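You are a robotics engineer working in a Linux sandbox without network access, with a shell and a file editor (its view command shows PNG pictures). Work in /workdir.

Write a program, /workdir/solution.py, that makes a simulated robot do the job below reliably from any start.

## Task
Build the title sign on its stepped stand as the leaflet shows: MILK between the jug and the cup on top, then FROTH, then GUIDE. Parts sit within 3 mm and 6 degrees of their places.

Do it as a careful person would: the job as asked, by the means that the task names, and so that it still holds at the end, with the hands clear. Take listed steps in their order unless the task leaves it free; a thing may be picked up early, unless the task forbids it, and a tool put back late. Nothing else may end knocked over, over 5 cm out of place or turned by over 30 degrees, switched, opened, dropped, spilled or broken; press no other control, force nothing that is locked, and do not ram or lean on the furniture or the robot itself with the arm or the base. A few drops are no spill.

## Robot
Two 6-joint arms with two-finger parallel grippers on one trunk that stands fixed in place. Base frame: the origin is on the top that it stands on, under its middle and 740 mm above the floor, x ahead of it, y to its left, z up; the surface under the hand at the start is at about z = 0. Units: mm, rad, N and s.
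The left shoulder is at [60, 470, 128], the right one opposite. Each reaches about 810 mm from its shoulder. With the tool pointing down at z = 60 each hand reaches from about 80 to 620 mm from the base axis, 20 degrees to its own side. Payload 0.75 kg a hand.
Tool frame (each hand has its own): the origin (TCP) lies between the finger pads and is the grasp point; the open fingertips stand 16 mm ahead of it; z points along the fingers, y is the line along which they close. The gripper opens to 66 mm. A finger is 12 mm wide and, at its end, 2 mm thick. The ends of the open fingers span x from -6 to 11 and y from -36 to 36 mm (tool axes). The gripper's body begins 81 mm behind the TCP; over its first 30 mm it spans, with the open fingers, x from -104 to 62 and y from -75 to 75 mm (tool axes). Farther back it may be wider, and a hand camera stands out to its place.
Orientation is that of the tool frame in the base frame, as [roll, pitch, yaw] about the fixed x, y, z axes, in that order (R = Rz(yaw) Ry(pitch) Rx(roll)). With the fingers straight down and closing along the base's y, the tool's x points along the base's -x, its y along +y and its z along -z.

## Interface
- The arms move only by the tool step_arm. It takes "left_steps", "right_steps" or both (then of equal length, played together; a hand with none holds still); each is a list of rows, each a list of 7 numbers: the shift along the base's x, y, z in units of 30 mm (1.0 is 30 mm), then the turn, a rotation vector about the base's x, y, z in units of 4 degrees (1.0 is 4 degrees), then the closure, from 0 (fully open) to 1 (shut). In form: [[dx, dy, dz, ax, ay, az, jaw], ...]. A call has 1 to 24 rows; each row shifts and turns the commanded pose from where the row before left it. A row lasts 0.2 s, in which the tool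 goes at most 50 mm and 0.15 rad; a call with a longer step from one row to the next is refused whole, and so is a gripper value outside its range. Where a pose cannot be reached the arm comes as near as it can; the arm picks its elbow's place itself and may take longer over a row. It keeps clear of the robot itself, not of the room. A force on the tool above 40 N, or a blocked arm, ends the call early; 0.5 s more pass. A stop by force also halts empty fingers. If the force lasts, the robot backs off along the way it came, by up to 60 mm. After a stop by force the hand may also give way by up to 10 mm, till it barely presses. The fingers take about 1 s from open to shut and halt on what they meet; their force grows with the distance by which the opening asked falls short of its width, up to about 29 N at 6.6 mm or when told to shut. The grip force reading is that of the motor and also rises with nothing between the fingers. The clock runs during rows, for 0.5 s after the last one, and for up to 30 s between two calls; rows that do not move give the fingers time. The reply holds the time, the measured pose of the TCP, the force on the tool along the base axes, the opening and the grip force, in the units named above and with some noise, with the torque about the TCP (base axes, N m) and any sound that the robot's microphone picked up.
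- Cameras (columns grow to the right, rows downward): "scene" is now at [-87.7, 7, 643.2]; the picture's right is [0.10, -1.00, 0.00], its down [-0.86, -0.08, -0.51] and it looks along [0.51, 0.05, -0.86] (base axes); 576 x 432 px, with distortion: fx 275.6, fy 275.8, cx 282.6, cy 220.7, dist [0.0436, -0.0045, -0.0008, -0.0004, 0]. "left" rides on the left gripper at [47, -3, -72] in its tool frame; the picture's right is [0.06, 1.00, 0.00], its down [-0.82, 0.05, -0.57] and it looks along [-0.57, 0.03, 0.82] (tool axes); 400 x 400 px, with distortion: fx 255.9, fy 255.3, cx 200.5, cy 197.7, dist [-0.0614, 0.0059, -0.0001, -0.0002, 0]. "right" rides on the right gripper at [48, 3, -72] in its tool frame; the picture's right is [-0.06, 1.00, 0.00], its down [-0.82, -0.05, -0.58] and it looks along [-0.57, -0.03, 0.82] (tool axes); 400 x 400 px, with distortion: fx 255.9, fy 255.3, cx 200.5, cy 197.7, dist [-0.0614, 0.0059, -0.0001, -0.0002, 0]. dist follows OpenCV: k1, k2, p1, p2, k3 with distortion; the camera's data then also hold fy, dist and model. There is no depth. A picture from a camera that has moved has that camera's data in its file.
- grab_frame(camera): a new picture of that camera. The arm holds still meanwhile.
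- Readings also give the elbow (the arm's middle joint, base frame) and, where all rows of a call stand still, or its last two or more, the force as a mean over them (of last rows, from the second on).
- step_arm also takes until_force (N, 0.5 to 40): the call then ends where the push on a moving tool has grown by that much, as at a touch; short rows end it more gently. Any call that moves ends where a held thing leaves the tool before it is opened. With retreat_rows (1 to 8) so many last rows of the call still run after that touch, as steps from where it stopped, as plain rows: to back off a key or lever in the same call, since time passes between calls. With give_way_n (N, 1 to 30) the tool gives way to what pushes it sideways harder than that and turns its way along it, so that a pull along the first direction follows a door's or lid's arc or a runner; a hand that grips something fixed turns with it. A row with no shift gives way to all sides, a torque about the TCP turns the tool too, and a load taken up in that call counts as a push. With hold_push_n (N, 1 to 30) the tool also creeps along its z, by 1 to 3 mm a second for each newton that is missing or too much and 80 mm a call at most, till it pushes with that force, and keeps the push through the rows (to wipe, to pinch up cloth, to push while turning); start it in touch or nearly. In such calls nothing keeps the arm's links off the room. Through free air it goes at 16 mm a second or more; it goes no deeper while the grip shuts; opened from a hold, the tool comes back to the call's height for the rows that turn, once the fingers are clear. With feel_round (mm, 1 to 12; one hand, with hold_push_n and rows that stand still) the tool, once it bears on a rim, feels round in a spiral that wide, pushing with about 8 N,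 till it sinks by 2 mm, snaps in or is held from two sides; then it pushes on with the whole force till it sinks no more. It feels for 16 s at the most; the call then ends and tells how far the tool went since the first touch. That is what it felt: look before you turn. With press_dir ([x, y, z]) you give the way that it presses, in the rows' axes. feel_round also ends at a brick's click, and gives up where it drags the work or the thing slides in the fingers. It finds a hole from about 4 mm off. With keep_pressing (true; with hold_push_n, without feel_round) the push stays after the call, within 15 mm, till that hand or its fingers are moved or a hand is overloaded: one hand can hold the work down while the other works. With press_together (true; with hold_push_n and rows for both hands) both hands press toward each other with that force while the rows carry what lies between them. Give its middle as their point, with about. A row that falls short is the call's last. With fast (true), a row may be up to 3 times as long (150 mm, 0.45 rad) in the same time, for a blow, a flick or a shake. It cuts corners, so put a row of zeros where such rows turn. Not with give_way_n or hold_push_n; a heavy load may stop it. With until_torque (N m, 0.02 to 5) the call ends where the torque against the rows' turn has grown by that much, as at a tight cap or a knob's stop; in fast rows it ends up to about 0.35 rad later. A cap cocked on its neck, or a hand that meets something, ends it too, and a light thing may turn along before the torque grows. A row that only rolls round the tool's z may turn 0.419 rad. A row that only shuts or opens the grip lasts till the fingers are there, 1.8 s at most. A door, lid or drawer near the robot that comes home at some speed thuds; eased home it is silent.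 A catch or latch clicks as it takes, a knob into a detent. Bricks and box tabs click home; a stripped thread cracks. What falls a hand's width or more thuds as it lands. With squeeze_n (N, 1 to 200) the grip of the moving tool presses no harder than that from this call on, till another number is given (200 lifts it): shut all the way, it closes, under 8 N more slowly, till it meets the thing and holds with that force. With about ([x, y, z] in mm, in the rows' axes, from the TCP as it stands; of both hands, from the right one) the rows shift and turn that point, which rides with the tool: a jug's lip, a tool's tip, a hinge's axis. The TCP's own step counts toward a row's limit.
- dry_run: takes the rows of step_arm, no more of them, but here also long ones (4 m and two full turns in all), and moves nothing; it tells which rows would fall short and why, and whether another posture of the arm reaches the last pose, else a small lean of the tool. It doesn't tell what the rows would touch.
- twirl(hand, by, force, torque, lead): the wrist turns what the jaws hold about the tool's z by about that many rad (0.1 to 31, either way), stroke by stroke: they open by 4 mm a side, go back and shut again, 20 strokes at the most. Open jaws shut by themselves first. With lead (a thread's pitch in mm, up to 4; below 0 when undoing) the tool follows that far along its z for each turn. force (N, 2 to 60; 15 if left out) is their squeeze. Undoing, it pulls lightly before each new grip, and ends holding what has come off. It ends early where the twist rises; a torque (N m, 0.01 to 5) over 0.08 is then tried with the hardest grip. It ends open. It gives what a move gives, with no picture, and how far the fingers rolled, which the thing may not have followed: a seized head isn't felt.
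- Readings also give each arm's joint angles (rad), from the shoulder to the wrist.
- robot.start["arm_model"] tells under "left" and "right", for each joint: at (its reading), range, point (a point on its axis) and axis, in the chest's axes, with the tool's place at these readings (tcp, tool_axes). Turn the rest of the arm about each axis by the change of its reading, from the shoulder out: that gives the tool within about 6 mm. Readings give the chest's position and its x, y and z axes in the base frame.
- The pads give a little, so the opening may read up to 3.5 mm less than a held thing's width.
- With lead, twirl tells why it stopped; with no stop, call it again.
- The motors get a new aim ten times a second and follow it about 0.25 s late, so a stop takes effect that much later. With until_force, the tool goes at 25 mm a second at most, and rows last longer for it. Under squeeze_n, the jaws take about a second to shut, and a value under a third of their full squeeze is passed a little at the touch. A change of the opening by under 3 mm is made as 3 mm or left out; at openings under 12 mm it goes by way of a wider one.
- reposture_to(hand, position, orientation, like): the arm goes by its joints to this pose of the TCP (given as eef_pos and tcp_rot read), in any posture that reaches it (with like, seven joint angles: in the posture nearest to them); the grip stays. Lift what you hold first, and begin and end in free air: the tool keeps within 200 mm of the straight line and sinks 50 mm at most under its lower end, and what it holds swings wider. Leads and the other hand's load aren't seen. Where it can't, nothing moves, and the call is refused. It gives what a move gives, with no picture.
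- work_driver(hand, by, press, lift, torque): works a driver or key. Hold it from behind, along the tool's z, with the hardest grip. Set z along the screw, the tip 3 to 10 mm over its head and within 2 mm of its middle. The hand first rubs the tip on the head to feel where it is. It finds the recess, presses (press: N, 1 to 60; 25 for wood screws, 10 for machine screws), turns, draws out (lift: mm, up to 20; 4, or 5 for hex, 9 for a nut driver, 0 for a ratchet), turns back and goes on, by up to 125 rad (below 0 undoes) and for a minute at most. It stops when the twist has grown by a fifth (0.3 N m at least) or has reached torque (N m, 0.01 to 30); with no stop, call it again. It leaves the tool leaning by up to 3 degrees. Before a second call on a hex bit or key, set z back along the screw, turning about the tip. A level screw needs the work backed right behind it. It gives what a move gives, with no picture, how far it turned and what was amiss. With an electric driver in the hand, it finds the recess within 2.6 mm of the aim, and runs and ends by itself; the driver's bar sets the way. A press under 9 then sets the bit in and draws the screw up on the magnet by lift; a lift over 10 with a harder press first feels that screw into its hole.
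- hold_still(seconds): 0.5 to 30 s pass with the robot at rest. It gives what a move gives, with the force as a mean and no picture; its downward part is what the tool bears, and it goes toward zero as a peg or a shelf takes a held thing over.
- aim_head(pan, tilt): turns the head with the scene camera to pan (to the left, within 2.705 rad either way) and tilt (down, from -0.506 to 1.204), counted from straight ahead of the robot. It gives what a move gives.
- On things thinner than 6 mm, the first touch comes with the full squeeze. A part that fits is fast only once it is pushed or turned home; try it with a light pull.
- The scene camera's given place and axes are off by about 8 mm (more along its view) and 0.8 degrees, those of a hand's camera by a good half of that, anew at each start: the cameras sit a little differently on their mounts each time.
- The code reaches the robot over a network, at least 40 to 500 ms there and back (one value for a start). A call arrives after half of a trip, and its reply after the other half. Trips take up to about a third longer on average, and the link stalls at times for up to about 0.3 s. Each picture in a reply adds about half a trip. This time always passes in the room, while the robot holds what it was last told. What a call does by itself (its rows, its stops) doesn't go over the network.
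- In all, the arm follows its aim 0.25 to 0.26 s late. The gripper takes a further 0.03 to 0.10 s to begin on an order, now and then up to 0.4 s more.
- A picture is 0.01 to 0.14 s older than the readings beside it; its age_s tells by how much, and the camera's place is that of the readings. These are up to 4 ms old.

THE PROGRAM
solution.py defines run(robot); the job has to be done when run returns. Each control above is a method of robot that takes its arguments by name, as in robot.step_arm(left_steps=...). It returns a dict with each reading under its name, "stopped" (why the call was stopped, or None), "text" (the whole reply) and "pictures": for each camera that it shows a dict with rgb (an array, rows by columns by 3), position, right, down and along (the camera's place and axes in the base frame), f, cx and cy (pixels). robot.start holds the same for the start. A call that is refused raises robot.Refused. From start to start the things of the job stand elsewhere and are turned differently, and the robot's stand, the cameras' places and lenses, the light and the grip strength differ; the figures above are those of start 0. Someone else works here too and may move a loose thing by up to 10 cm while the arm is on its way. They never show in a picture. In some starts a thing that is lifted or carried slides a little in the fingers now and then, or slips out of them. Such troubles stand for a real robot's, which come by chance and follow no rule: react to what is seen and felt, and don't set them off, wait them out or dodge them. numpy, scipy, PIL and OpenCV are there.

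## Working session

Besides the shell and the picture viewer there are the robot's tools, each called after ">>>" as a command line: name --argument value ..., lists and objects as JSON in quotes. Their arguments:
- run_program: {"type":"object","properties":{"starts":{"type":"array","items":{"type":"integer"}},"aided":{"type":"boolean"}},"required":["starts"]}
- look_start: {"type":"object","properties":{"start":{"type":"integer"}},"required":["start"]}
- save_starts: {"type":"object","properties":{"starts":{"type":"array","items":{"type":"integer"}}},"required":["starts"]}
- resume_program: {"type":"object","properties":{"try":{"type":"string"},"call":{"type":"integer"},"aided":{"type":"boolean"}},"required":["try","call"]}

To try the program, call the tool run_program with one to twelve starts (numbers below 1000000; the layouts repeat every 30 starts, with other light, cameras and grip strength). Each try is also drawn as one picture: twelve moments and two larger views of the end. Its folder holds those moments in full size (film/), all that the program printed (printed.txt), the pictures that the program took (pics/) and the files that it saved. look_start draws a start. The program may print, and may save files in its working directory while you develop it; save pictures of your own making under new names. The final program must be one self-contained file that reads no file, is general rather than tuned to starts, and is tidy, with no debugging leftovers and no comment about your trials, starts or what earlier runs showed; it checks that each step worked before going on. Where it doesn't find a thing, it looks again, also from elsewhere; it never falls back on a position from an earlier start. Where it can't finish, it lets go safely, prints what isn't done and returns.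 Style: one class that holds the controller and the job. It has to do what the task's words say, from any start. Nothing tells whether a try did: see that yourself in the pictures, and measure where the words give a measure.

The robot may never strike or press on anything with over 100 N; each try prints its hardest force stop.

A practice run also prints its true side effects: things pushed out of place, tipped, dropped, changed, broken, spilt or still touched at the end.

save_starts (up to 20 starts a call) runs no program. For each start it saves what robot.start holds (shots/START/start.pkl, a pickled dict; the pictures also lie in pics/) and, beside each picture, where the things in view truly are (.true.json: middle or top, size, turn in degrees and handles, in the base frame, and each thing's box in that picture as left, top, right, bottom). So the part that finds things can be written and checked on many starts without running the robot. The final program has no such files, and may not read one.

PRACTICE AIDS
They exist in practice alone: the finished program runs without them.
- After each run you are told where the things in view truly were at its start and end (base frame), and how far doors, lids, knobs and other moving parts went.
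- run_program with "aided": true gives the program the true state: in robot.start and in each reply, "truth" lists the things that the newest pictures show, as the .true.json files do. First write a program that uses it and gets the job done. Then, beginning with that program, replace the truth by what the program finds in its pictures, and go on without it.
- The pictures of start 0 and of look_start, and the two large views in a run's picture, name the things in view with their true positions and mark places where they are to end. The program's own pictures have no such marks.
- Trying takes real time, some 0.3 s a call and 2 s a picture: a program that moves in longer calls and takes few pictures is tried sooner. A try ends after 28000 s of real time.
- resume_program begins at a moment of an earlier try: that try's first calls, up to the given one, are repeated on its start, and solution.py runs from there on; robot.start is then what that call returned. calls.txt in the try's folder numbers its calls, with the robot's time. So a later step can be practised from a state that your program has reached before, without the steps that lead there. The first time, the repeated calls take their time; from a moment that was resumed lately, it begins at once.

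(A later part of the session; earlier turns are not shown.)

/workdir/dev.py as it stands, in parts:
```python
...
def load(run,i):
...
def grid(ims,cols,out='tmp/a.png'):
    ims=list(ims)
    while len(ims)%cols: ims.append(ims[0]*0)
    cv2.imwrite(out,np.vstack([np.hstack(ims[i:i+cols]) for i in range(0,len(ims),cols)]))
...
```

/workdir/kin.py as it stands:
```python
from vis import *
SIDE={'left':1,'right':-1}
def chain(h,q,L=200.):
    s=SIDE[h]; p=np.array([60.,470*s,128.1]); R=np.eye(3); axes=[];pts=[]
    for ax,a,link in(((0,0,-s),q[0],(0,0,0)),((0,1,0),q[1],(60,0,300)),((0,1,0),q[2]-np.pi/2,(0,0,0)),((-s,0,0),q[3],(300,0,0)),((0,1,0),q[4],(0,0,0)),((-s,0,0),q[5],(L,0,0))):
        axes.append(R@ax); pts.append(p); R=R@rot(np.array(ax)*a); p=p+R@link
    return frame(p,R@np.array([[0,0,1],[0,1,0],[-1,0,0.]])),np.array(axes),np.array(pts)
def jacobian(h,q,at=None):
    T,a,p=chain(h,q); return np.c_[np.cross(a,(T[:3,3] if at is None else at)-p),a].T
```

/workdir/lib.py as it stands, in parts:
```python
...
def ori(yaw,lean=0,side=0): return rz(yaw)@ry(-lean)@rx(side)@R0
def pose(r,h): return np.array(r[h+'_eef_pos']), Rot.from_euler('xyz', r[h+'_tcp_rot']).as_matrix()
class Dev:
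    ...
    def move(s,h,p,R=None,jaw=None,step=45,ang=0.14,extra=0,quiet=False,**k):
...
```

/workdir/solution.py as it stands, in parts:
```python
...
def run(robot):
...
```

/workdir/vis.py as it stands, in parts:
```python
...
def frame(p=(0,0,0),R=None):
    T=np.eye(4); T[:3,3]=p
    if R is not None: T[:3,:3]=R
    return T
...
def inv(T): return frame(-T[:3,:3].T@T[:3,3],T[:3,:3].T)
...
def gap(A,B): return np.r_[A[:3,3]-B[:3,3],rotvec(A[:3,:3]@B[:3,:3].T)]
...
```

```bash
cd /workdir && cat > t11.py <<'EOF'
from dev import *
from kin import *
C=pickle.load(open('tmp/cams.pkl','rb'))
for c in C:
    h=c['hand']; q=np.delete(c['read'][h+'_joint angles'],2); R=c['tool'][:3,:3]
    g=gap(c['pose']@inv(c['mount']),c['tool'])
    m=gap(c['mount'],inv(c['tool'])@c['given'])
    print(c['name'][0][9:],'%2d'%c['name'][1],h[0],c['tool'][:3,3].round(0),'W',g[:3].round(1),np.degrees(g[3:]).round(1),'T',(R.T@g[:3]).round(1),np.degrees(R.T@g[3:]).round(1),'M',m[:3].round(1),np.degrees(m[3:]).round(1))
EOF
python3 t11.py
```

```text
0  1 r [ 267. -361.   87.] W [ 0.5 -2.1 -0.8] [-0.1  1.2  1.4] T [ 2.1 -0.6  0.7] [-1.2  0.1 -1.4] M [-5.1 -0.7  1.7] [ 0.6 -0.2  0.1]
0  2 r [ 267. -350.   50.] W [ 0.3 -0.7 -0.8] [0.3 0.5 1.5] T [ 1.  -0.3  0.4] [-1.1 -0.3 -1.2] M [-5.4 -0.5  2. ] [ 0.5 -0.2  0. ]
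0  3 r [ 229. -333.   52.] W [ 0.2 -2.2 -1.1] [-0.6  0.6  1.5] T [ 1.7 -1.7  0.5] [-0.6  0.8 -1.3] M [-4.5  0.3  1.6] [ 0.5 -0.2  0.2]
0  4 r [ 232. -213.   54.] W [ 1.3 -3.2 -1.8] [-0.9  0.4  1.3] T [ 0.5 -3.4  1.7] [ 0.2  0.6 -1.4] M [-4.6  0.7  0.9] [ 0.5 -0.1  0.2]
0  5 r [ 259. -245.   50.] W [ 0.4 -2.7 -1.3] [-0.5  0.7  1.4] T [ 2.4 -1.7  0.5] [-0.8  0.7 -1.1] M [-5.2  0.1  1.9] [ 0.5 -0.2  0.1]
0  6 r [ 377. -331.  134.] W [ 0.7 -1.6 -2.1] [0.1 0.7 1.3] T [ 0.4 -1.7  2.1] [-0.5  0.5 -1.3] M [-4.1  0.1  1.5] [ 0.6 -0.1  0.1]
0  7 r [ 351. -350.   80.] W [ 0.7 -1.1 -2.4] [-0.4  0.5  1.4] T [ 1.1 -1.3  2.2] [-0.6  0.7 -1.3] M [-4.3  0.3  1.6] [ 0.6 -0.2  0.1]
0  8 r [ 450. -313.  102.] W [ 0.7 -1.7 -1.5] [0.5 0.9 1.1] T [-0.3 -1.8  1.6] [-0.4  0.5 -1.4] M [-3.5  0.2  1.7] [ 0.5 -0.2  0.1]
0  9 r [240. -46. 198.] W [ 3.  -0.8 -0.2] [-0.4  0.8  1.3] T [-3.  -0.9  0.2] [ 0.3  0.8 -1.3] M [-2.7 -1.2  1.4] [ 0.5 -0.1 -0. ]
0 10 r [ 299. -122.   82.] W [ 1.1 -1.9 -0.7] [-0.3  0.9  1.4] T [-1.1 -1.9  0.7] [ 0.3  0.8 -1.4] M [-3.2 -0.2  1.7] [ 0.5 -0.2  0.1]
0 11 r [252. -64.  71.] W [ 1.1 -1.8  0.3] [0.4 0.9 1.3] T [-0.9 -1.8 -0.7] [ 0.1  0.9 -1.4] M [-2.8 -0.2  1.8] [ 0.5 -0.1  0. ]
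0 12 r [270. -77.  57.] W [ 1.1 -2.4  0.1] [-0.3  0.9  1.3] T [ 2.4 -1.1  0.3] [-0.7  0.4 -1.5] M [-5.1 -0.8  1.4] [ 0.5 -0.1  0.1]
0 15 r [ 419. -322.  199.] W [ 2.1 -1.4 -1.8] [0.1 0.4 1.6] T [ 1.9 -2.3  0.9] [-1.1 -0.1 -1.2] M [-5.3 -0.   2.2] [ 0.6 -0.2  0.1]
0 16 l [300. 294. 140.] W [-2.5 -0.4 -0.1] [-2.4  2.9  4.9] T [ 2.4 -0.8  0.1] [ 2.8  2.5 -5. ] M [10.6 -4.4 -0.4] [-0.5  0.1 -0.4]
0 17 l [265. 300.  81.] W [-1.5  6.  -3.7] [-2.5  3.   5.9] T [3.7 5.7 2.4] [ 0.2  2.6 -6.5] M [11.1 -4.7 -0.1] [-0.6  0.2 -0.4]
0 18 l [398. 363. 126.] W [ 0.6 -0.5 -0.1] [-3.1  2.4  4.9] T [-0.4  0.6  0.1] [ 1.8 -3.5 -4.8] M [ 9.8 -3.9  0.3] [-0.2  0.3 -0.5]
31  1 l [352. 289. 105.] W [-0.1  2.8 -2.4] [0.4 0.1 0.7] T [0.8 2.8 2.3] [-0.5  0.1 -0.6] M [  2.4  -0.4 -11.6] [-0.5  0.  -0.7]
31  2 l [348. 246. 100.] W [ 0.4  3.  -2.4] [ 0.4 -0.   0.6] T [0.3 3.1 2.4] [-0.5  0.  -0.6] M [  2.3  -0.4 -11.6] [-0.6  0.  -0.7]
31  3 l [347. 202.  98.] W [ 0.8  3.2 -2.5] [ 0.3 -0.1  0.6] T [-0.1  3.3  2.6] [-0.4 -0.  -0.6] M [  2.5  -0.6 -11.7] [-0.6  0.  -0.7]
31  4 l [344. 157.  98.] W [ 1.2  3.3 -2.4] [ 0.4 -0.2  0.7] T [-0.4  3.3  2.5] [-0.5 -0.2 -0.6] M [  2.4  -0.4 -11.5] [-0.5  0.1 -0.7]
31  5 l [283. 160.  87.] W [ 1.7  4.  -2.4] [ 0.3 -0.1  0.6] T [-0.8  4.1  2.7] [-0.4 -0.1 -0.5] M [  2.5  -0.9 -11.8] [-0.6  0.1 -0.7]
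31  6 l [286. 204.  88.] W [ 1.3  3.8 -2.5] [ 0.3 -0.1  0.6] T [-0.3  3.9  2.7] [-0.4 -0.1 -0.5] M [  2.6  -0.5 -11.7] [-0.5  0.  -0.7]
31  7 l [289. 249.  90.] W [ 0.8  3.8 -2.7] [0.3 0.  0.6] T [0.2 3.8 2.8] [-0.5  0.  -0.5] M [  2.3  -0.4 -11.8] [-0.5  0.  -0.8]
31  8 l [291. 294.  92.] W [ 0.5  3.4 -2.7] [0.4 0.  0.6] T [0.4 3.4 2.7] [-0.5  0.1 -0.5] M [  2.8  -0.6 -11.8] [-0.5  0.  -0.7]
31  9 l [332. 285. 105.] W [-0.1  3.1 -2.6] [0.4 0.4 0.7] T [2.9 2.  2.1] [-0.1  0.6 -0.7] M [  3.   -0.2 -11.8] [-0.6 -0.  -0.8]
31 10 l [325. 164. 104.] W [ 1.5  3.3 -1.9] [ 0.6 -0.3  0.7] T [-2.9  1.5  2.5] [-0.4 -0.6 -0.6] M [  2.3  -0.9 -11.5] [-0.5  0.1 -0.7]
31 11 l [330. 225. 163.] W [ 0.7  3.  -1.8] [ 0.6 -0.2  0.8] T [-0.5  3.   1.9] [-0.6 -0.2 -0.8] M [  1.9  -0.7 -11.5] [-0.5  0.2 -0.7]
31 12 r [ 402. -304.   98.] W [-0.7  2.6 -0.6] [ 1.  -1.1 -0.2] T [0.7 2.6 0.5] [-0.8 -1.2  0.4] M [ 0.8 -0.6 -2. ] [ 0.3 -0.5  0.1]
31 13 r [ 410. -344.   96.] W [-0.7  1.8 -0.8] [ 0.7 -1.3 -0.3] T [0.7 1.9 0.7] [-0.6 -1.3  0.4] M [ 0.6 -0.3 -2.2] [ 0.3 -0.4  0.1]
31 14 r [ 414. -389.   96.] W [-0.3  1.2 -0.7] [ 0.5 -1.3 -0.2] T [0.4 1.2 0.6] [-0.4 -1.4  0.3] M [ 0.8 -0.5 -2.3] [ 0.3 -0.4  0.2]
31 15 r [ 416. -433.   95.] W [-0.2  0.4 -0.8] [ 0.3 -1.3 -0.4] T [0.4 0.4 0.7] [-0.2 -1.3  0.4] M [ 0.7 -0.7 -2.2] [ 0.3 -0.4  0.1]
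31 16 r [ 350. -350.   88.] W [-0.9  2.5 -0.6] [ 0.8 -1.1 -0.2] T [0.9 2.5 0.3] [-0.6 -1.2  0.4] M [ 0.4 -0.4 -2.2] [ 0.2 -0.4  0.2]
31 17 r [ 342. -306.   89.] W [-1.2  3.1 -0.2] [ 1.1 -0.9 -0.1] T [ 1.   3.2 -0.1] [-1.  -1.   0.3] M [ 0.4 -0.3 -2.1] [ 0.3 -0.4  0.2]
31 18 r [ 385. -309.  104.] W [-0.5  3.4 -1.7] [ 0.8 -1.1 -0.1] T [2.9 2.2 1.2] [-1.3 -0.3  0.4] M [-0.2 -0.9 -2.2] [ 0.1 -0.5  0.1]
31 19 r [ 391. -428.  105.] W [-0.3 -0.5 -1.2] [ 0.1 -1.2 -0.5] T [ 0.7 -0.1  1.1] [ 0.9 -0.8  0.3] M [ 1.5 -0.  -2.5] [ 0.3 -0.4  0.2]
31 20 r [ 390. -370.  169.] W [-0.4  1.4 -1.5] [ 0.5 -1.4 -0.3] T [0.3 1.4 1.5] [-0.4 -1.4  0.4] M [ 1.  -0.7 -2.1] [ 0.3 -0.4  0.2]
31 21 l [231. 330. 153.] W [ 2.6  3.6 -1.6] [0.7 0.3 0.7] T [3.1 2.7 2.4] [ 0.4  0.7 -0.6] M [  3.2  -0.6 -11.6] [-0.5  0.  -0.8]
31 26 r [ 231. -153.  202.] W [1.4 0.9 0.9] [ 0.3  0.1 -1. ] T [-1.3 -1.4  0.2] [ 0.8 -0.3  0.6] M [ 0.6  0.8 -2.9] [ 0.2 -0.4  0.2]
36  1 l [436. 365. 101.] W [ 1.6  0.5 -1.2] [ 4.2 -0.6 -2.7] T [-1.3  0.3  1.5] [-3.4 -1.   3.5] M [ 1.1 -1.2  3.3] [-0.4 -0.2  0.6]
36  2 l [438. 322.  99.] W [ 2.4  0.2 -1. ] [ 4.1 -1.1 -2.7] T [-2.1 -0.1  1.5] [-3.3 -1.5  3.4] M [ 1.1 -1.2  3.4] [-0.4 -0.2  0.6]
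36  3 l [444. 275.  97.] W [ 2.8 -0.  -1. ] [ 4.  -1.5 -2.5] T [-2.6 -0.3  1.5] [-3.2 -1.9  3.3] M [ 1.1 -1.2  3.4] [-0.4 -0.2  0.6]
36  4 l [449. 228.  97.] W [ 3.  -0.4 -1.1] [ 3.9 -1.8 -2.3] T [-2.7 -0.7  1.7] [-3.1 -2.2  3. ] M [ 0.9 -1.2  3.6] [-0.4 -0.3  0.7]
36  5 l [389. 222.  84.] W [ 4.3 -0.9 -0.7] [ 3.5 -2.2 -2.7] T [-3.9 -1.4  1.7] [-2.5 -2.6  3.4] M [ 0.9 -1.2  3.3] [-0.4 -0.2  0.6]
36  6 l [384. 268.  86.] W [ 4.3 -0.6 -0.4] [ 3.7 -1.9 -2.9] T [-4.  -1.1  1.4] [-2.6 -2.4  3.7] M [ 1.3 -1.2  3.6] [-0.4 -0.2  0.6]
36  7 l [379. 312.  88.] W [ 3.8 -0.2 -0.6] [ 3.8 -1.4 -3. ] T [-3.5 -0.6  1.5] [-2.8 -1.9  3.8] M [ 1.1 -1.2  3.3] [-0.4 -0.2  0.6]
36  8 l [375. 358.  90.] W [ 3.   0.4 -0.7] [ 3.9 -1.  -3.1] T [-2.7  0.1  1.4] [-2.9 -1.5  3.9] M [ 1.  -1.4  3.5] [-0.5 -0.1  0.6]
36  9 l [415. 355. 104.] W [ 0.2  1.6 -3.4] [ 4.1 -0.2 -2.7] T [1.4 1.4 3.2] [-2.8  2.5  3.3] M [ 1.8 -1.2  3.4] [-0.5 -0.2  0.6]
36 10 l [429. 238. 104.] W [4.4 0.4 0.2] [ 4.1 -2.2 -2.2] T [-3.  -3.2  0.4] [-0.4 -4.6  2.3] M [ 0.7 -1.8  3.4] [-0.5 -0.2  0.6]
36 11 l [424. 294. 159.] W [ 2.6  2.3 -2. ] [ 4.4 -1.4 -1.6] T [-2.8  2.   2. ] [-4.3 -1.8  1.5] M [ 0.8 -1.3  3.4] [-0.4 -0.2  0.7]
36 12 r [ 427. -199.  100.] W [ 0.6 -0.5 -1.8] [-0.3 -0.4  1. ] T [-0.2 -0.5  1.9] [ 0.1 -0.4 -1.1] M [-2.3  0.8  1.6] [ 0.9 -0.3 -0. ]
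36 13 r [ 431. -242.   94.] W [ 0.2 -0.7 -1.7] [-0.4 -0.2  1. ] T [ 0.2 -0.7  1.7] [ 0.2 -0.2 -1.1] M [-2.4  1.1  1.8] [ 0.8 -0.5 -0. ]
36 14 r [ 431. -287.   95.] W [ 0.5 -0.5 -1.8] [-0.4 -0.2  1. ] T [-0.1 -0.5  1.8] [ 0.2 -0.2 -1.1] M [-2.2  0.8  1.7] [ 0.8 -0.4  0. ]
36 15 r [ 430. -334.   97.] W [ 0.2 -0.7 -2. ] [-0.4 -0.1  1. ] T [ 0.2 -0.6  2. ] [ 0.2 -0.1 -1.1] M [-2.3  0.9  1.6] [ 0.8 -0.5 -0.1]
36 16 r [ 368. -244.   90.] W [ 0.9 -0.6 -1.7] [-0.4 -0.2  1. ] T [-0.4 -0.6  1.8] [ 0.1 -0.2 -1.1] M [-2.2  1.   1.4] [ 0.8 -0.4  0. ]
36 17 r [ 366. -200.   88.] W [ 0.5 -0.4 -1.4] [-0.3 -0.3  1.1] T [-0.2 -0.4  1.5] [ 0.  -0.3 -1.1] M [-2.4  1.   1.9] [ 0.8 -0.4 -0. ]
36 18 r [ 408. -206.  103.] W [ 1.  -0.3 -1.7] [-0.4 -0.3  0.9] T [-0.6  0.4  1.8] [-0.1 -0.5 -0.9] M [-2.8  1.   1.9] [ 0.6 -0.4 -0.1]
36 19 r [ 413. -324.  100.] W [-0.  -0.8 -2.3] [-0.5 -0.1  1.1] T [ 1.  -0.5  2.1] [ 0.2  0.2 -1.1] M [-1.4  0.5  1.3] [ 0.8 -0.4  0. ]
36 20 r [ 410. -267.  168.] W [ 0.5 -0.6 -1.7] [-0.4 -0.4  0.8] T [-0.5 -0.5  1.7] [ 0.4 -0.4 -0.8] M [-2.1  0.7  1.5] [ 0.8 -0.3 -0.1]
36 21 l [229. 330. 153.] W [11.4  5.1  1.3] [ 3.3 -2.  -2.3] T [ 5.2 11.4 -0.2] [-2.5  3.4  1.6] M [ 1.6 -1.7  3.4] [-0.5 -0.2  0.6]
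36 26 r [ 229. -151.  203.] W [ 0.7 -1.1 -1.3] [-0.4 -0.2  1. ] T [ 1.7 -0.7 -0.2] [-0.7  0.4 -0.7] M [-1.7  1.9  0.8] [ 0.9 -0.4 -0.1]
```

```bash
cd /workdir && cat > t11.py <<'EOF'
from dev import *
from kin import *
C=pickle.load(open('tmp/cams.pkl','rb'))
def basis(h,q):
    T,a,p=chain(h,q); J=jacobian(h,q); R=T[:3,:3]
    tl=np.zeros((6,6)); tl[:3,:3]=R; tl[3:,3:]=R
    b=np.eye(6); d=T[:3,3]-p[0]; b[:3,3:]=np.cross(np.eye(3),d).T
    com=p[4]+R[:,2]*90
    lev=np.array([np.cross(com-p[j],(0,0,-1))@a[j] for j in range(6)])/300
    return np.c_[J,tl,b,(J*lev)[:,1:5]]
D=np.radians
for name,sig in dict(joints=[D(3)]*6+[1e-6]*12+[1e-6]*4, jt=[D(3)]*6+[2,2,2,D(.4),D(.4),D(.4)]+[1e-6]*6+[1e-6]*4, jb=[D(3)]*6+[1e-6]*6+[3,3,3,D(.4),D(.4),D(.4)]+[1e-6]*4,jtb=[D(3)]*6+[2,2,2,D(.4),D(.4),D(.4)]+[3,3,3,D(.4),D(.4),D(.4)]+[1e-6]*4,jts=[D(3)]*6+[2,2,2,D(.4),D(.4),D(.4)]+[1e-6]*6+[D(1)]*4).items():
  print(name)
  for run in('005_start0','006_start31','006_start36'):
    for h in SIDE:
        cs=[c for c in C if c['name'][0]==run and c['hand']==h and c['name'][1]<21]
        A=[];y=[]
        for c in cs:
            q=np.delete(c['read'][h+'_joint angles'],2); A.append(basis(h,q)); y.append(gap(c['pose']@inv(c['mount']),c['tool']))
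        w=np.tile(1/np.array([.5,.5,.5,D(.15),D(.15),D(.15)]),len(cs)); A=np.vstack(A);y=np.concatenate(y)
        x=np.linalg.solve((A*w[:,None]).T@(A*w[:,None])+np.diag(1/np.array(sig)**2),A.T@(w*w*y)); r=(y-A@x).reshape(-1,6); r[:,3:]=np.degrees(r[:,3:])
        print(run[4:],h[0],len(cs),'res',r.std(0),'dq',np.degrees(x[:6]).round(1),'t',x[6:9].round(1),np.degrees(x[9:12]).round(1),'b',x[12:15].round(1),np.degrees(x[15:]).round(1))
EOF
python3 t11.py
```

```text
joints
start0 l 3 res [0.89 0.6  0.18 0.31 0.21 0.07] dq [-2.1  0.4 -0.4  3.9  0.8  1.6] t [ 0.  0. -0.] [ 0.  0. -0.] b [0. 0. 0.] [-0.  0.  0.  0.  0.  0. -0.]
start0 r 13 res [0.66 0.67 1.02 0.14 0.26 0.14] dq [-0.4  0.4 -0.3  0.3  0.7 -1.9] t [ 0. -0. -0.] [-0.  0. -0.] b [ 0. -0.  0.] [ 0.  0. -0. -0. -0.  0.  0.]
start31 l 11 res [0.21 0.43 0.32 0.06 0.1  0.03] dq [-0.3  0.1  0.4 -0.5 -0.1  0.6] t [-0.  0.  0.] [ 0. -0. -0.] b [ 0. -0. -0.] [ 0. -0.  0. -0. -0. -0. -0.]
start31 r 9 res [0.25 0.93 0.34 0.07 0.05 0.07] dq [ 0.2 -0.6  1.1  0.  -1.8  0.6] t [ 0.  0. -0.] [-0. -0.  0.] b [-0. -0.  0.] [ 0.  0.  0.  0.  0.  0. -0.]
start36 l 11 res [0.61 0.45 0.45 0.06 0.07 0.03] dq [ 1.7  0.8 -0.6 -4.7  0.7  0.9] t [-0. -0.  0.] [-0. -0. -0.] b [ 0. -0. -0.] [ 0. -0. -0. -0. -0. -0.  0.]
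start36 r 9 res [0.26 0.14 0.2  0.05 0.09 0.06] dq [ 0.1  0.1  0.3 -0.4 -0.4 -0.7] t [-0.  0.  0.] [-0. -0. -0.] b [ 0.  0. -0.] [ 0.  0.  0. -0. -0. -0.  0.]
jt
start0 l 3 res [0.03 0.03 0.24 0.19 0.01 0.05] dq [-1.8  0.5 -0.5  3.7  1.   1.9] t [0.6 1.4 0. ] [ 0.4 -0.  -0. ] b [ 0.  0. -0.] [-0.  0.  0. -0.  0.  0. -0.]
start0 r 13 res [0.58 0.62 1.   0.12 0.23 0.07] dq [-0.3  0.4 -0.2  0.2  0.5 -1.7] t [ 0.2 -0.5 -0.5] [-0.3  0.1 -0. ] b [ 0.  0. -0.] [ 0.  0. -0. -0. -0. -0.  0.]
start31 l 11 res [0.1  0.41 0.29 0.04 0.08 0.03] dq [-0.2  0.   0.3 -0.5  0.1  0.7] t [-0.1  0.1  0.8] [ 0.1 -0.1 -0. ] b [ 0. -0. -0.] [ 0. -0.  0. -0. -0.  0.  0.]
start31 r 9 res [0.19 0.49 0.33 0.05 0.05 0.05] dq [ 0.1 -0.4  0.7 -0.  -1.5  0.5] t [1.8 0.5 0.4] [-0.1 -0.1  0. ] b [-0.  0.  0.] [ 0.  0.  0.  0.  0.  0. -0.]
start36 l 11 res [0.46 0.38 0.36 0.03 0.08 0.04] dq [ 1.6  0.7 -0.6 -4.5  0.8  0.7] t [-0.1 -1.1  0.9] [-0.1 -0.1 -0. ] b [ 0. -0. -0.] [ 0. -0. -0. -0. -0. -0.  0.]
start36 r 9 res [0.16 0.17 0.16 0.04 0.06 0.04] dq [ 0.1  0.1  0.1 -0.5 -0.2 -0.7] t [0.2 0.2 0.9] [-0.2  0.  -0. ] b [ 0.  0. -0.] [ 0.  0.  0. -0. -0.  0.  0.]
jb
start0 l 3 res [0.49 0.19 0.5  0.07 0.17 0.04] dq [-1.   0.4 -0.5  3.7  1.   2.7] t [ 0.  0. -0.] [ 0. -0. -0.] b [ 2.4  4.4 -0.2] [-0.1  0.2  0.  -0.  -0.   0.  -0. ]
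start0 r 13 res [0.26 0.55 0.4  0.05 0.18 0.1 ] dq [-0.   0.1  0.1  0.1  0.3 -1.4] t [ 0.  0. -0.] [-0. -0. -0.] b [ 2.8 -0.9  1.4] [ 0.1  0.4 -0.  -0.  -0.  -0.   0. ]
start31 l 11 res [0.11 0.13 0.22 0.05 0.09 0.03] dq [ 0.1 -0.2  0.8 -0.4 -0.1  0.9] t [ 0. -0.  0.] [ 0. -0. -0.] b [ 3.   0.3 -0.5] [ 0.  -0.1 -0.  -0.  -0.  -0.   0. ]
start31 r 9 res [0.18 0.19 0.15 0.07 0.06 0.04] dq [-0.   0.   0.  -0.  -1.4  0.3] t [ 0.  0. -0.] [-0. -0.  0.] b [-4.9  0.2 -1.4] [ 0.1  0.  -0.  -0.  -0.   0.   0. ]
start36 l 11 res [0.16 0.14 0.16 0.03 0.07 0.03] dq [ 1.3  0.3  0.  -4.4  0.6  0.4] t [ 0. -0.  0.] [ 0. -0. -0.] b [ 1.9 -3.4 -1. ] [ 0.2 -0.2 -0.  -0.  -0.  -0.   0. ]
start36 r 9 res [0.21 0.17 0.15 0.04 0.07 0.05] dq [ 0.2 -0.   0.3 -0.5 -0.2 -0.6] t [0. 0. 0.] [-0. -0. -0.] b [ 0.8 -0.1 -1.2] [ 0.1  0.   0.  -0.  -0.  -0.   0. ]
jtb
start0 l 3 res [0.07 0.06 0.25 0.09 0.02 0.05] dq [-1.3  0.2 -0.3  3.6  1.   2.4] t [ 0.9  0.6 -0.4] [ 0.2 -0.1 -0. ] b [ 2.6  1.4 -0.3] [-0.1  0.2  0.  -0.   0.   0.  -0. ]
start0 r 13 res [0.26 0.4  0.36 0.06 0.17 0.08] dq [-0.   0.   0.1  0.1  0.4 -1.4] t [ 0.6  0.3 -0.2] [-0.1 -0.1 -0. ] b [ 3.3 -0.5  1.4] [ 0.   0.5 -0.  -0.  -0.  -0.   0. ]
start31 l 11 res [0.06 0.12 0.17 0.03 0.07 0.03] dq [ 0.1 -0.4  0.7 -0.4  0.   0.9] t [ 0.4 -0.   0.3] [ 0.2 -0.1 -0. ] b [ 3.3 -0.1  0.1] [ 0.2  0.  -0.  -0.  -0.   0.   0. ]
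start31 r 9 res [0.08 0.11 0.17 0.05 0.05 0.04] dq [-0.  -0.1  0.1 -0.  -1.3  0.3] t [0.8 0.3 0.5] [-0.1 -0.1  0. ] b [-3.8  0.2 -0.4] [ 0.   0.2 -0.   0.  -0.   0.   0. ]
start36 l 11 res [0.12 0.1  0.13 0.02 0.05 0.03] dq [ 1.2  0.2 -0.  -4.4  0.7  0.4] t [ 0.4 -0.   0.3] [ 0.2 -0.  -0. ] b [ 2.1 -3.8 -0.6] [ 0.3 -0.1 -0.  -0.  -0.  -0.   0. ]
start36 r 9 res [0.16 0.14 0.14 0.03 0.06 0.04] dq [ 0.2 -0.1  0.2 -0.6 -0.1 -0.6] t [0.3 0.1 0.6] [-0.1 -0.  -0. ] b [ 1.   0.  -0.4] [-0.   0.1  0.  -0.  -0.   0.   0. ]
jts
start0 l 3 res [0.01 0.04 0.2  0.18 0.01 0.05] dq [-1.8  0.5 -0.6  3.7  1.   1.9] t [ 0.5  1.5 -0. ] [ 0.4 -0.  -0. ] b [ 0.  0. -0.] [-0.   0.   0.  -0.   0.1  0.4 -0.5]
start0 r 13 res [0.5  0.57 0.66 0.15 0.21 0.08] dq [-0.3  1.1 -0.1  0.2  0.5 -1.7] t [ 0.1 -0.6 -1.1] [-0.3  0.  -0. ] b [ 0. -0.  0.] [ 0.   0.  -0.  -0.4 -0.2 -0.6 -0.3]
start31 l 11 res [0.15 0.36 0.19 0.05 0.06 0.03] dq [-0.2  0.2  1.1 -0.5  0.1  0.7] t [-0.1  0.1  0.7] [ 0.1 -0.1 -0. ] b [0. 0. 0.] [ 0.  -0.   0.  -0.2 -0.9  0.   0.1]
start31 r 9 res [0.16 0.48 0.23 0.06 0.07 0.05] dq [ 0.1 -0.8  0.7 -0.  -1.5  0.5] t [1.8 0.5 0.4] [-0.1 -0.1  0. ] b [-0.  0. -0.] [ 0.   0.   0.   0.3 -0.   0.4 -0.3]
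start36 l 11 res [0.44 0.35 0.28 0.03 0.08 0.04] dq [ 1.6  0.9 -0.1 -4.5  0.8  0.7] t [-0.  -1.   0.7] [-0.1 -0.1 -0. ] b [ 0. -0. -0.] [ 0.  -0.  -0.  -0.2 -0.5 -0.6  0.6]
start36 r 9 res [0.17 0.16 0.15 0.04 0.05 0.04] dq [ 0.1  0.2  0.2 -0.5 -0.2 -0.7] t [0.2 0.1 0.8] [-0.2 -0.  -0. ] b [ 0. -0. -0.] [ 0.   0.   0.  -0.1 -0.1  0.1  0.2]
```

```bash
cd /workdir && cat >> kin.py <<'EOF'
def solve_near(h,T,q):
    q=np.array(q,float)
    for _ in range(8):
        g=gap(T,chain(h,q)[0])
        if np.abs(g[:3]).max()<1e-3 and np.abs(g[3:]).max()<1e-5: break
        q+=np.linalg.solve(jacobian(h,q),g)
    return q
EOF
cat > solution.py <<'EOF'
import sys; sys.path.insert(0,'/workdir')
from lib import *
from kin import *
def run(robot):
    d=Dev(robot); log=[]
    def T(h): return frame(*pose(d.r,h))
    def Q(h): return solve_near(h,T(h),np.delete(d.r[h+'_joint angles'],2))
    def to(qs,n=1,extra=0):
        k={}
        for h,q in qs.items():
            A=chain(h,q)[0]; g=gap(A,frame(*d.cmd[h])); d.cmd[h]=(A[:3,3],A[:3,:3])
            k[h+'_steps']=[[*map(float,g[:3]/30/n),*map(float,np.degrees(g[3:])/4/n),0.]]*n+[[0.]*7]*extra
        d.r=robot.step_arm(**k); rec(qs)
    def rec(qs):
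        for h in qs: log.append(dict(h=h,t=d.r['time'],c=qs[h].copy(),q=Q(h),jq=np.delete(d.r[h+'_joint angles'],2),F=np.r_[d.r[h+'_wrist_force'],d.r[h+'_torque']],tag=tag))
    for k,(P,lean) in enumerate((((400,130,230),25),((250,330,160),0))):
        for h in SIDE:
            s=SIDE[h]; p=d.cmd[h][0]; d.move(h,(p[0],p[1],260),quiet=True); d.move(h,(P[0],P[1]*s,260),ori(-90*s if k==0 else 0,lean),quiet=True); d.move(h,(P[0],P[1]*s,P[2]),quiet=True,extra=2)
        c0={h:solve_near(h,frame(*d.cmd[h]),Q(h)) for h in SIDE}
        tag='tri%d'%k
        for a in list(range(0,10))+list(range(10,-10,-1))+list(range(-10,11)):
            to({h:c0[h]+a*np.array([.002,.002,.002,.004,.004,.006]) for h in SIDE})
        tag='creep%d'%k
        for i in range(3):
            d.r=robot.hold_still(seconds=2); rec({h:c0[h]+10*np.array([.002,.002,.002,.004,.004,.006]) for h in SIDE})
        tag='big%d'%k
        for a in(-20,20,-10,10,-5,5):
            to({h:c0[h]+a*np.array([.002,.002,.002,.004,.004,.006]) for h in SIDE},2)
    pickle.dump(log,open('log.pkl','wb'))
EOF
```

```text
(no output)
```

>>> run_program --starts '[0,31]'

```text
start 0: the program crashed; ended at 72 s after 61 calls; force stops 0; side effects: none; picture: runs/007_start0/film.png
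truly, at the start (base frame, mm): stepped sign stand middle [400.0, 3.0, 59.0], turned -94.0 degrees; five-slot rail middle [175.0, 196.0, 8.0], turned -92.0 degrees; letter g middle [406.0, 210.0, 37.0], turned -99.0 degrees; letter u middle [431.0, -273.0, 38.0], turned -54.0 degrees; letter i middle [358.0, 264.0, 38.0], turned -99.0 degrees; letter d middle [428.0, 346.0, 38.0], turned -99.0 degrees; letter e middle [421.0, 301.0, 38.0], turned -99.0 degrees; five-slot rail middle [174.0, -181.0, 8.0], turned 73.0 degrees; letter f middle [413.0, 255.0, 38.0], turned -99.0 degrees; letter r middle [531.0, -314.0, 38.0], turned -54.0 degrees; letter o middle [504.0, -277.0, 37.0], turned -54.0 degrees; letter t middle [404.0, -235.0, 38.0], turned -54.0 degrees; letter h middle [373.0, 355.0, 38.0], turned -99.0 degrees; six-slot rail middle [267.0, 27.0, 8.0], turned -91.0 degrees; wooden jug picture middle [268.0, -293.0, 29.0], turned -178.0 degrees; letter m middle [477.0, -240.0, 38.0], turned -54.0 degrees
truly, at the end (base frame, mm): stepped sign stand middle [400.0, 3.0, 59.0], turned -94.0 degrees; five-slot rail middle [175.0, 196.0, 8.0], turned -92.0 degrees; letter g middle [406.0, 210.0, 37.0], turned -99.0 degrees; letter u middle [431.0, -273.0, 38.0], turned -54.0 degrees; letter i middle [358.0, 264.0, 38.0], turned -99.0 degrees; letter d middle [428.0, 346.0, 38.0], turned -99.0 degrees; letter e middle [421.0, 301.0, 38.0], turned -99.0 degrees; five-slot rail middle [174.0, -181.0, 8.0], turned 73.0 degrees; letter f middle [413.0, 255.0, 38.0], turned -99.0 degrees; letter r middle [531.0, -314.0, 38.0], turned -54.0 degrees; letter o middle [504.0, -277.0, 37.0], turned -54.0 degrees; letter t middle [404.0, -235.0, 38.0], turned -54.0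 degrees; letter h middle [373.0, 355.0, 38.0], turned -99.0 degrees; six-slot rail middle [267.0, 27.0, 8.0], turned -91.0 degrees; wooden jug picture middle [268.0, -293.0, 29.0], turned -178.0 degrees; letter m middle [477.0, -240.0, 38.0], turned -54.0 degrees
Traceback (most recent call last):
  File "solution.py", line 28, in run
    to({h:c0[h]+a*np.array([.002,.002,.002,.004,.004,.006]) for h in SIDE},2)
    ~~^^^^^^^^^^^^^^^^^^^^^^^^^^^^^^^^^^^^^^^^^^^^^^^^^^^^^^^^^^^^^^^^^^^^^^^
  File "solution.py", line 13, in to
    d.r=robot.step_arm(**k); rec(qs)
        ~~~~~~~~~~~~~~^^^^^
Refused: row 1 steps farther than a row can; nothing moved

start 31: the program crashed; ended at 65 s after 61 calls; force stops 0; side effects: none; picture: runs/007_start31/film.png
truly, at the start (base frame, mm): stepped sign stand middle [426.0, -98.0, 59.0], turned -92.0 degrees; five-slot rail middle [215.0, 70.0, 8.0], turned -90.0 degrees; letter g middle [384.0, 149.0, 37.0], turned -94.0 degrees; letter u middle [392.0, -345.0, 38.0], turned -86.0 degrees; letter i middle [331.0, 199.0, 38.0], turned -94.0 degrees; letter d middle [394.0, 287.0, 38.0], turned -94.0 degrees; letter e middle [390.0, 241.0, 38.0], turned -94.0 degrees; five-slot rail middle [117.0, -104.0, 8.0], turned -101.0 degrees; letter f middle [387.0, 195.0, 38.0], turned -94.0 degrees; letter r middle [411.0, -508.0, 29.0], turned -136.0 degrees; letter o middle [451.0, -387.0, 37.0], turned -86.0 degrees; letter t middle [389.0, -299.0, 38.0], turned -86.0 degrees; letter h middle [338.0, 291.0, 38.0], turned -94.0 degrees; six-slot rail middle [296.0, -124.0, 8.0], turned -93.0 degrees; wooden jug picture middle [244.0, -264.0, 29.0], turned 104.0 degrees; letter m middle [448.0, -341.0, 38.0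], turned -86.0 degrees
truly, at the end (base frame, mm): stepped sign stand middle [426.0, -98.0, 59.0], turned -92.0 degrees; five-slot rail middle [215.0, 70.0, 8.0], turned -90.0 degrees; letter g middle [384.0, 149.0, 37.0], turned -94.0 degrees; letter u middle [392.0, -345.0, 38.0], turned -86.0 degrees; letter i middle [331.0, 199.0, 38.0], turned -94.0 degrees; letter d middle [394.0, 287.0, 38.0], turned -94.0 degrees; letter e middle [390.0, 241.0, 38.0], turned -94.0 degrees; five-slot rail middle [117.0, -104.0, 8.0], turned -101.0 degrees; letter f middle [387.0, 195.0, 38.0], turned -94.0 degrees; letter r middle [411.0, -508.0, 29.0], turned -136.0 degrees; letter o middle [451.0, -387.0, 37.0], turned -86.0 degrees; letter t middle [389.0, -299.0, 38.0], turned -86.0 degrees; letter h middle [338.0, 291.0, 38.0], turned -94.0 degrees; six-slot rail middle [296.0, -124.0, 8.0], turned -93.0 degrees; wooden jug picture middle [244.0, -264.0, 29.0], turned 104.0 degrees; letter m middle [448.0, -341.0, 38.0], turned -86.0 degrees
Traceback (most recent call last):
  File "solution.py", line 28, in run
    to({h:c0[h]+a*np.array([.002,.002,.002,.004,.004,.006]) for h in SIDE},2)
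    ~~^^^^^^^^^^^^^^^^^^^^^^^^^^^^^^^^^^^^^^^^^^^^^^^^^^^^^^^^^^^^^^^^^^^^^^^
  File "solution.py", line 13, in to
    d.r=robot.step_arm(**k); rec(qs)
        ~~~~~~~~~~~~~~^^^^^
Refused: row 1 steps farther than a row can; nothing moved
```

```bash
cd /workdir && sed -i 's/for h in SIDE},2)/for h in SIDE},5)/' solution.py
```

```text
(no output)
```

>>> run_program --starts '[0,31]'

```text
start 0: the program ran to its end; ended at 163 s after 132 calls; force stops 0; side effects: none; picture: runs/008_start0/film.png
truly, at the start (base frame, mm): stepped sign stand middle [400.0, 3.0, 59.0], turned -94.0 degrees; five-slot rail middle [175.0, 196.0, 8.0], turned -92.0 degrees; letter g middle [406.0, 210.0, 37.0], turned -99.0 degrees; letter u middle [431.0, -273.0, 38.0], turned -54.0 degrees; letter i middle [358.0, 264.0, 38.0], turned -99.0 degrees; letter d middle [428.0, 346.0, 38.0], turned -99.0 degrees; letter e middle [421.0, 301.0, 38.0], turned -99.0 degrees; five-slot rail middle [174.0, -181.0, 8.0], turned 73.0 degrees; letter f middle [413.0, 255.0, 38.0], turned -99.0 degrees; letter r middle [531.0, -314.0, 38.0], turned -54.0 degrees; letter o middle [504.0, -277.0, 37.0], turned -54.0 degrees; letter t middle [404.0, -235.0, 38.0], turned -54.0 degrees; letter h middle [373.0, 355.0, 38.0], turned -99.0 degrees; six-slot rail middle [267.0, 27.0, 8.0], turned -91.0 degrees; wooden jug picture middle [268.0, -293.0, 29.0], turned -178.0 degrees; letter m middle [477.0, -240.0, 38.0], turned -54.0 degrees
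truly, at the end (base frame, mm): stepped sign stand middle [400.0, 3.0, 59.0], turned -94.0 degrees; five-slot rail middle [175.0, 196.0, 8.0], turned -92.0 degrees; letter g middle [406.0, 210.0, 37.0], turned -99.0 degrees; letter u middle [431.0, -273.0, 38.0], turned -54.0 degrees; letter i middle [358.0, 264.0, 38.0], turned -99.0 degrees; letter d middle [428.0, 346.0, 38.0], turned -99.0 degrees; letter e middle [421.0, 301.0, 38.0], turned -99.0 degrees; five-slot rail middle [174.0, -181.0, 8.0], turned 73.0 degrees; letter f middle [413.0, 255.0, 38.0], turned -99.0 degrees; letter r middle [531.0, -314.0, 38.0], turned -54.0 degrees; letter o middle [504.0, -277.0, 37.0], turned -54.0 degrees; letter t middle [404.0, -235.0, 38.0], turned -54.0 degrees; letter h middle [373.0, 355.0, 38.0], turned -99.0 degrees; six-slot rail middle [267.0, 27.0, 8.0], turned -91.0 degrees; wooden jug picture middle [268.0, -293.0, 29.0], turned -178.0 degrees; letter m middle [477.0, -240.0, 38.0], turned -54.0 degrees

start 31: the program ran to its end; ended at 151 s after 132 calls; force stops 0; side effects: none; picture: runs/008_start31/film.png
truly, at the start (base frame, mm): stepped sign stand middle [426.0, -98.0, 59.0], turned -92.0 degrees; five-slot rail middle [215.0, 70.0, 8.0], turned -90.0 degrees; letter g middle [384.0, 149.0, 37.0], turned -94.0 degrees; letter u middle [392.0, -345.0, 38.0], turned -86.0 degrees; letter i middle [331.0, 199.0, 38.0], turned -94.0 degrees; letter d middle [394.0, 287.0, 38.0], turned -94.0 degrees; letter e middle [390.0, 241.0, 38.0], turned -94.0 degrees; five-slot rail middle [117.0, -104.0, 8.0], turned -101.0 degrees; letter f middle [387.0, 195.0, 38.0], turned -94.0 degrees; letter r middle [411.0, -508.0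, 29.0], turned -136.0 degrees; letter o middle [451.0, -387.0, 37.0], turned -86.0 degrees; letter t middle [389.0, -299.0, 38.0], turned -86.0 degrees; letter h middle [338.0, 291.0, 38.0], turned -94.0 degrees; six-slot rail middle [296.0, -124.0, 8.0], turned -93.0 degrees; wooden jug picture middle [244.0, -264.0, 29.0], turned 104.0 degrees; letter m middle [448.0, -341.0, 38.0], turned -86.0 degrees
truly, at the end (base frame, mm): stepped sign stand middle [426.0, -98.0, 59.0], turned -92.0 degrees; five-slot rail middle [215.0, 70.0, 8.0], turned -90.0 degrees; letter g middle [384.0, 149.0, 37.0], turned -94.0 degrees; letter u middle [392.0, -345.0, 38.0], turned -86.0 degrees; letter i middle [331.0, 199.0, 38.0], turned -94.0 degrees; letter d middle [394.0, 287.0, 38.0], turned -94.0 degrees; letter e middle [390.0, 241.0, 38.0], turned -94.0 degrees; five-slot rail middle [117.0, -104.0, 8.0], turned -101.0 degrees; letter f middle [387.0, 195.0, 38.0], turned -94.0 degrees; letter o middle [451.0, -387.0, 37.0], turned -86.0 degrees; letter t middle [389.0, -299.0, 38.0], turned -86.0 degrees; letter h middle [338.0, 291.0, 38.0], turned -94.0 degrees; six-slot rail middle [296.0, -124.0, 8.0], turned -93.0 degrees; wooden jug picture middle [244.0, -264.0, 29.0], turned 104.0 degrees; letter m middle [448.0, -341.0, 38.0], turned -86.0 degrees; letter i middle [335.0, 245.0, 38.0], turned -94.0 degrees
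```

```bash
cd /workdir && cat > t12.py <<'EOF'
from dev import *
from kin import *
np.set_printoptions(precision=1)
try:
    import matplotlib; print('mpl')
except: print('no mpl')
ims=[]
for run in('008_start0','008_start31'):
  L=pickle.load(open(f'runs/{run}/log.pkl','rb'))
  for k in'01':
    for h in SIDE:
        l=[x for x in L if x['h']==h and x['tag']=='tri'+k]; c=np.array([x['c'] for x in l]); q=np.array([x['q'] for x in l])
        tau=np.array([jacobian(h,x['q']).T@(x['F']*(1e-3,1e-3,1e-3,1,1,1)) for x in l]); u=(c-q)*1000
        kp=[np.polyfit(u[:,j]/1000,tau[:,j],1)[0] for j in range(6)]
        print(run,k,h[0],'q',c[0].round(2),'up',u[-4:].mean(0),'dn',u[26:30].mean(0),'d',(u[-4:].mean(0)-u[26:30].mean(0))/2,'kp',np.array(kp))
        if h=='left':
          print('  creep',[((x['c']-x['q'])*1000).round(1) for x in L if x['h']==h and x['tag']=='creep'+k][::2])
          print('  big',*[((x['c']-x['q'])*1000).round(1) for x in L if x['h']==h and x['tag']=='big'+k])
        row=[]
        for j in range(6):
            im=np.full((200,200,3),255,np.uint8); a=np.abs(c[:,j]-c[0,j]).max()*1.15
            P=(np.c_[c[:,j]-c[0,j],-(q[:,j]-c[0,j])]/a*100+100).astype(np.int32)
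            cv2.line(im,(0,200),(200,0),(200,200,200)); cv2.polylines(im,[P],False,(255,0,0))
            for p in P: cv2.circle(im,tuple(map(int,p)),1,(0,0,255),-1)
            row.append(im)
        if h=='left': ims+=row
grid(ims,6)
EOF
python3 t12.py
```

```text
no mpl
008_start0 0 l q [ 0.6  0.2  1.3  0.4  1.3 -1. ] up [  6.9  -3.7   5.   -4.6 -11.6   7.7] dn [  3.8 -28.9  -4.9 -15.5 -15.8   3.9] d [ 1.6 12.6  5.   5.4  2.1  1.9] kp [ -26.2 -115.1 -153.6    5.   -70.2   -4.9]
  creep [array([  6.6,  -5.5,   5. ,  -5. , -11.4,   8.4]), array([  5.9,  -6.4,   4.1,  -4. , -11.5,   8.1])]
  big [  4.3 -32.8  -4.8 -16.4 -20.6   3.3] [ 6.7 -4.   5.2 -8.3 -7.4  4.4] [  1.6 -28.8  -3.6  -8.7 -23.3  -1.2] [  6.6  -1.4   7.9  -4.7 -10.1   6.4] [  0.6 -30.5 -10.3 -10.7 -15.5  -3.1] [  8.8 -10.5  10.5  -2.2 -12.3   5.8]
008_start0 0 r q [ 0.6  0.2  1.3  0.4  1.3 -1. ] up [11.4 -2.4  4.5 -8.6  1.6 10.6] dn [  6.3 -27.3  -4.3 -14.9  -9.5   4.2] d [ 2.6 12.5  4.4  3.2  5.5  3.2] kp [ -33.1 -108.2 -144.2   10.8  -88.6   -5.3]
008_start0 1 l q [ 0.6 -0.4  2.2 -0.   1.3  0.6] up [ 3.9 17.7 -2.4  3.8  0.1  3.3] dn [  1.7   2.  -13.8  -2.7  -9.1   3.2] d [1.1 7.9 5.7 3.2 4.6 0.1] kp [  -4.3 -121.8 -165.   -39.4  -49.1   -5.4]
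  creep [array([ 4.4, 16.2, -2.9,  4.2, -5.8,  4.5]), array([ 4.2, 16.2, -4.3,  2.9, -5.8,  4.6])]
  big [ -0.6   0.9 -17.4  -2.9  -9.    0.9] [ 4.7 17.2  4.2  5.1 -1.6  4.9] [  2.3  -3.5 -11.9  -6.7 -12.9   2.2] [-4.1 15.7  3.9  7.3 -4.3 -4.9] [ -0.7   4.9 -17.   -4.6  -9.1  -1.7] [ 6.6 19.7 -3.2  2.   1.7 10. ]
008_start0 1 r q [ 0.6 -0.4  2.2  0.   1.3  0.6] up [-2.5 10.2  9.3 13.3 -4.9 -2.9] dn [ -4.3  -4.6  -5.9   8.8 -11.1  -5.6] d [0.9 7.4 7.6 2.2 3.1 1.4] kp [  -0.8 -111.9 -133.9  -39.5  -51.6   -3.5]
008_start31 0 l q [ 0.6  0.2  1.3  0.4  1.3 -1. ] up [  8.7  -6.6  11.7  -4.2 -17.3   4.7] dn [  5.8 -33.    2.2 -16.9 -24.7  -0.5] d [ 1.4 13.2  4.8  6.3  3.7  2.6] kp [ -43.4  -97.7 -135.1    1.   -84.7   -4.6]
  creep [array([  8.4,  -5.5,   9.8,  -5.4, -15.1,   6.7]), array([  7.4,  -7.1,   8.6,  -4.7, -16. ,   5.4])]
  big [  6.1 -31.4   7.5 -14.3 -37.1   2.9] [ 12.8  -6.9  17.6  -6.8 -20.7   6.9] [  0.3 -29.3  -0.8  -8.9 -26.7  -5.9] [  5.4 -11.7  20.1  -5.2 -19.5  -0.5] [  2.  -31.7   1.4 -12.8 -29.8  -1.1] [  8.9 -11.2   9.   -3.7 -16.9   4.8]
008_start31 0 r q [ 0.6  0.2  1.3  0.4  1.3 -1. ] up [ 8.6 -1.4 -2.2 -6.9  0.2  6.7] dn [  3.7 -28.1  -0.7 -13.8  -9.3  -1. ] d [ 2.5 13.4 -0.7  3.5  4.8  3.8] kp [ -25.5  -95.5 -105.6   -1.7   -7.5   -4.9]
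008_start31 1 l q [ 0.6 -0.4  2.2 -0.   1.3  0.6] up [ 6.1 17.6  2.9  0.9 -5.8  8. ] dn [  5.    3.6  -7.8  -8.1 -15.    4.6] d [0.5 7.  5.4 4.5 4.6 1.7] kp [  -9.8  -99.  -140.   -35.7  -28.6   -3. ]
  creep [array([ 5.8, 18. ,  3.4,  3.4, -9.2,  8.7]), array([ 4.9, 18.5,  0.5,  2. , -8.3,  8.1])]
  big [ -0.5  -2.5  -8.1  -7.9 -14.5   2.9] [  4.7  23.4   4.2   4.3 -11.2   2.6] [  3.4  -4.1  -3.1  -6.  -18.    2.4] [ 5.9 23.6  1.5  2.8 -9.8  3.7] [  4.    6.  -10.   -6.6 -15.8   5.6] [ 6.8 20.3  3.8 -1.8 -5.6  6.8]
008_start31 1 r q [ 0.6 -0.4  2.2  0.   1.3  0.6] up [-5.3 13.1  7.8 14.6 -6.8 -6.9] dn [ -7.4  -2.4  -4.3   9.9 -12.9  -9.9] d [1.1 7.7 6.  2.4 3.1 1.5] kp [   2.9  -98.8 -134.1  -32.4  -34.7   -3.4]
```

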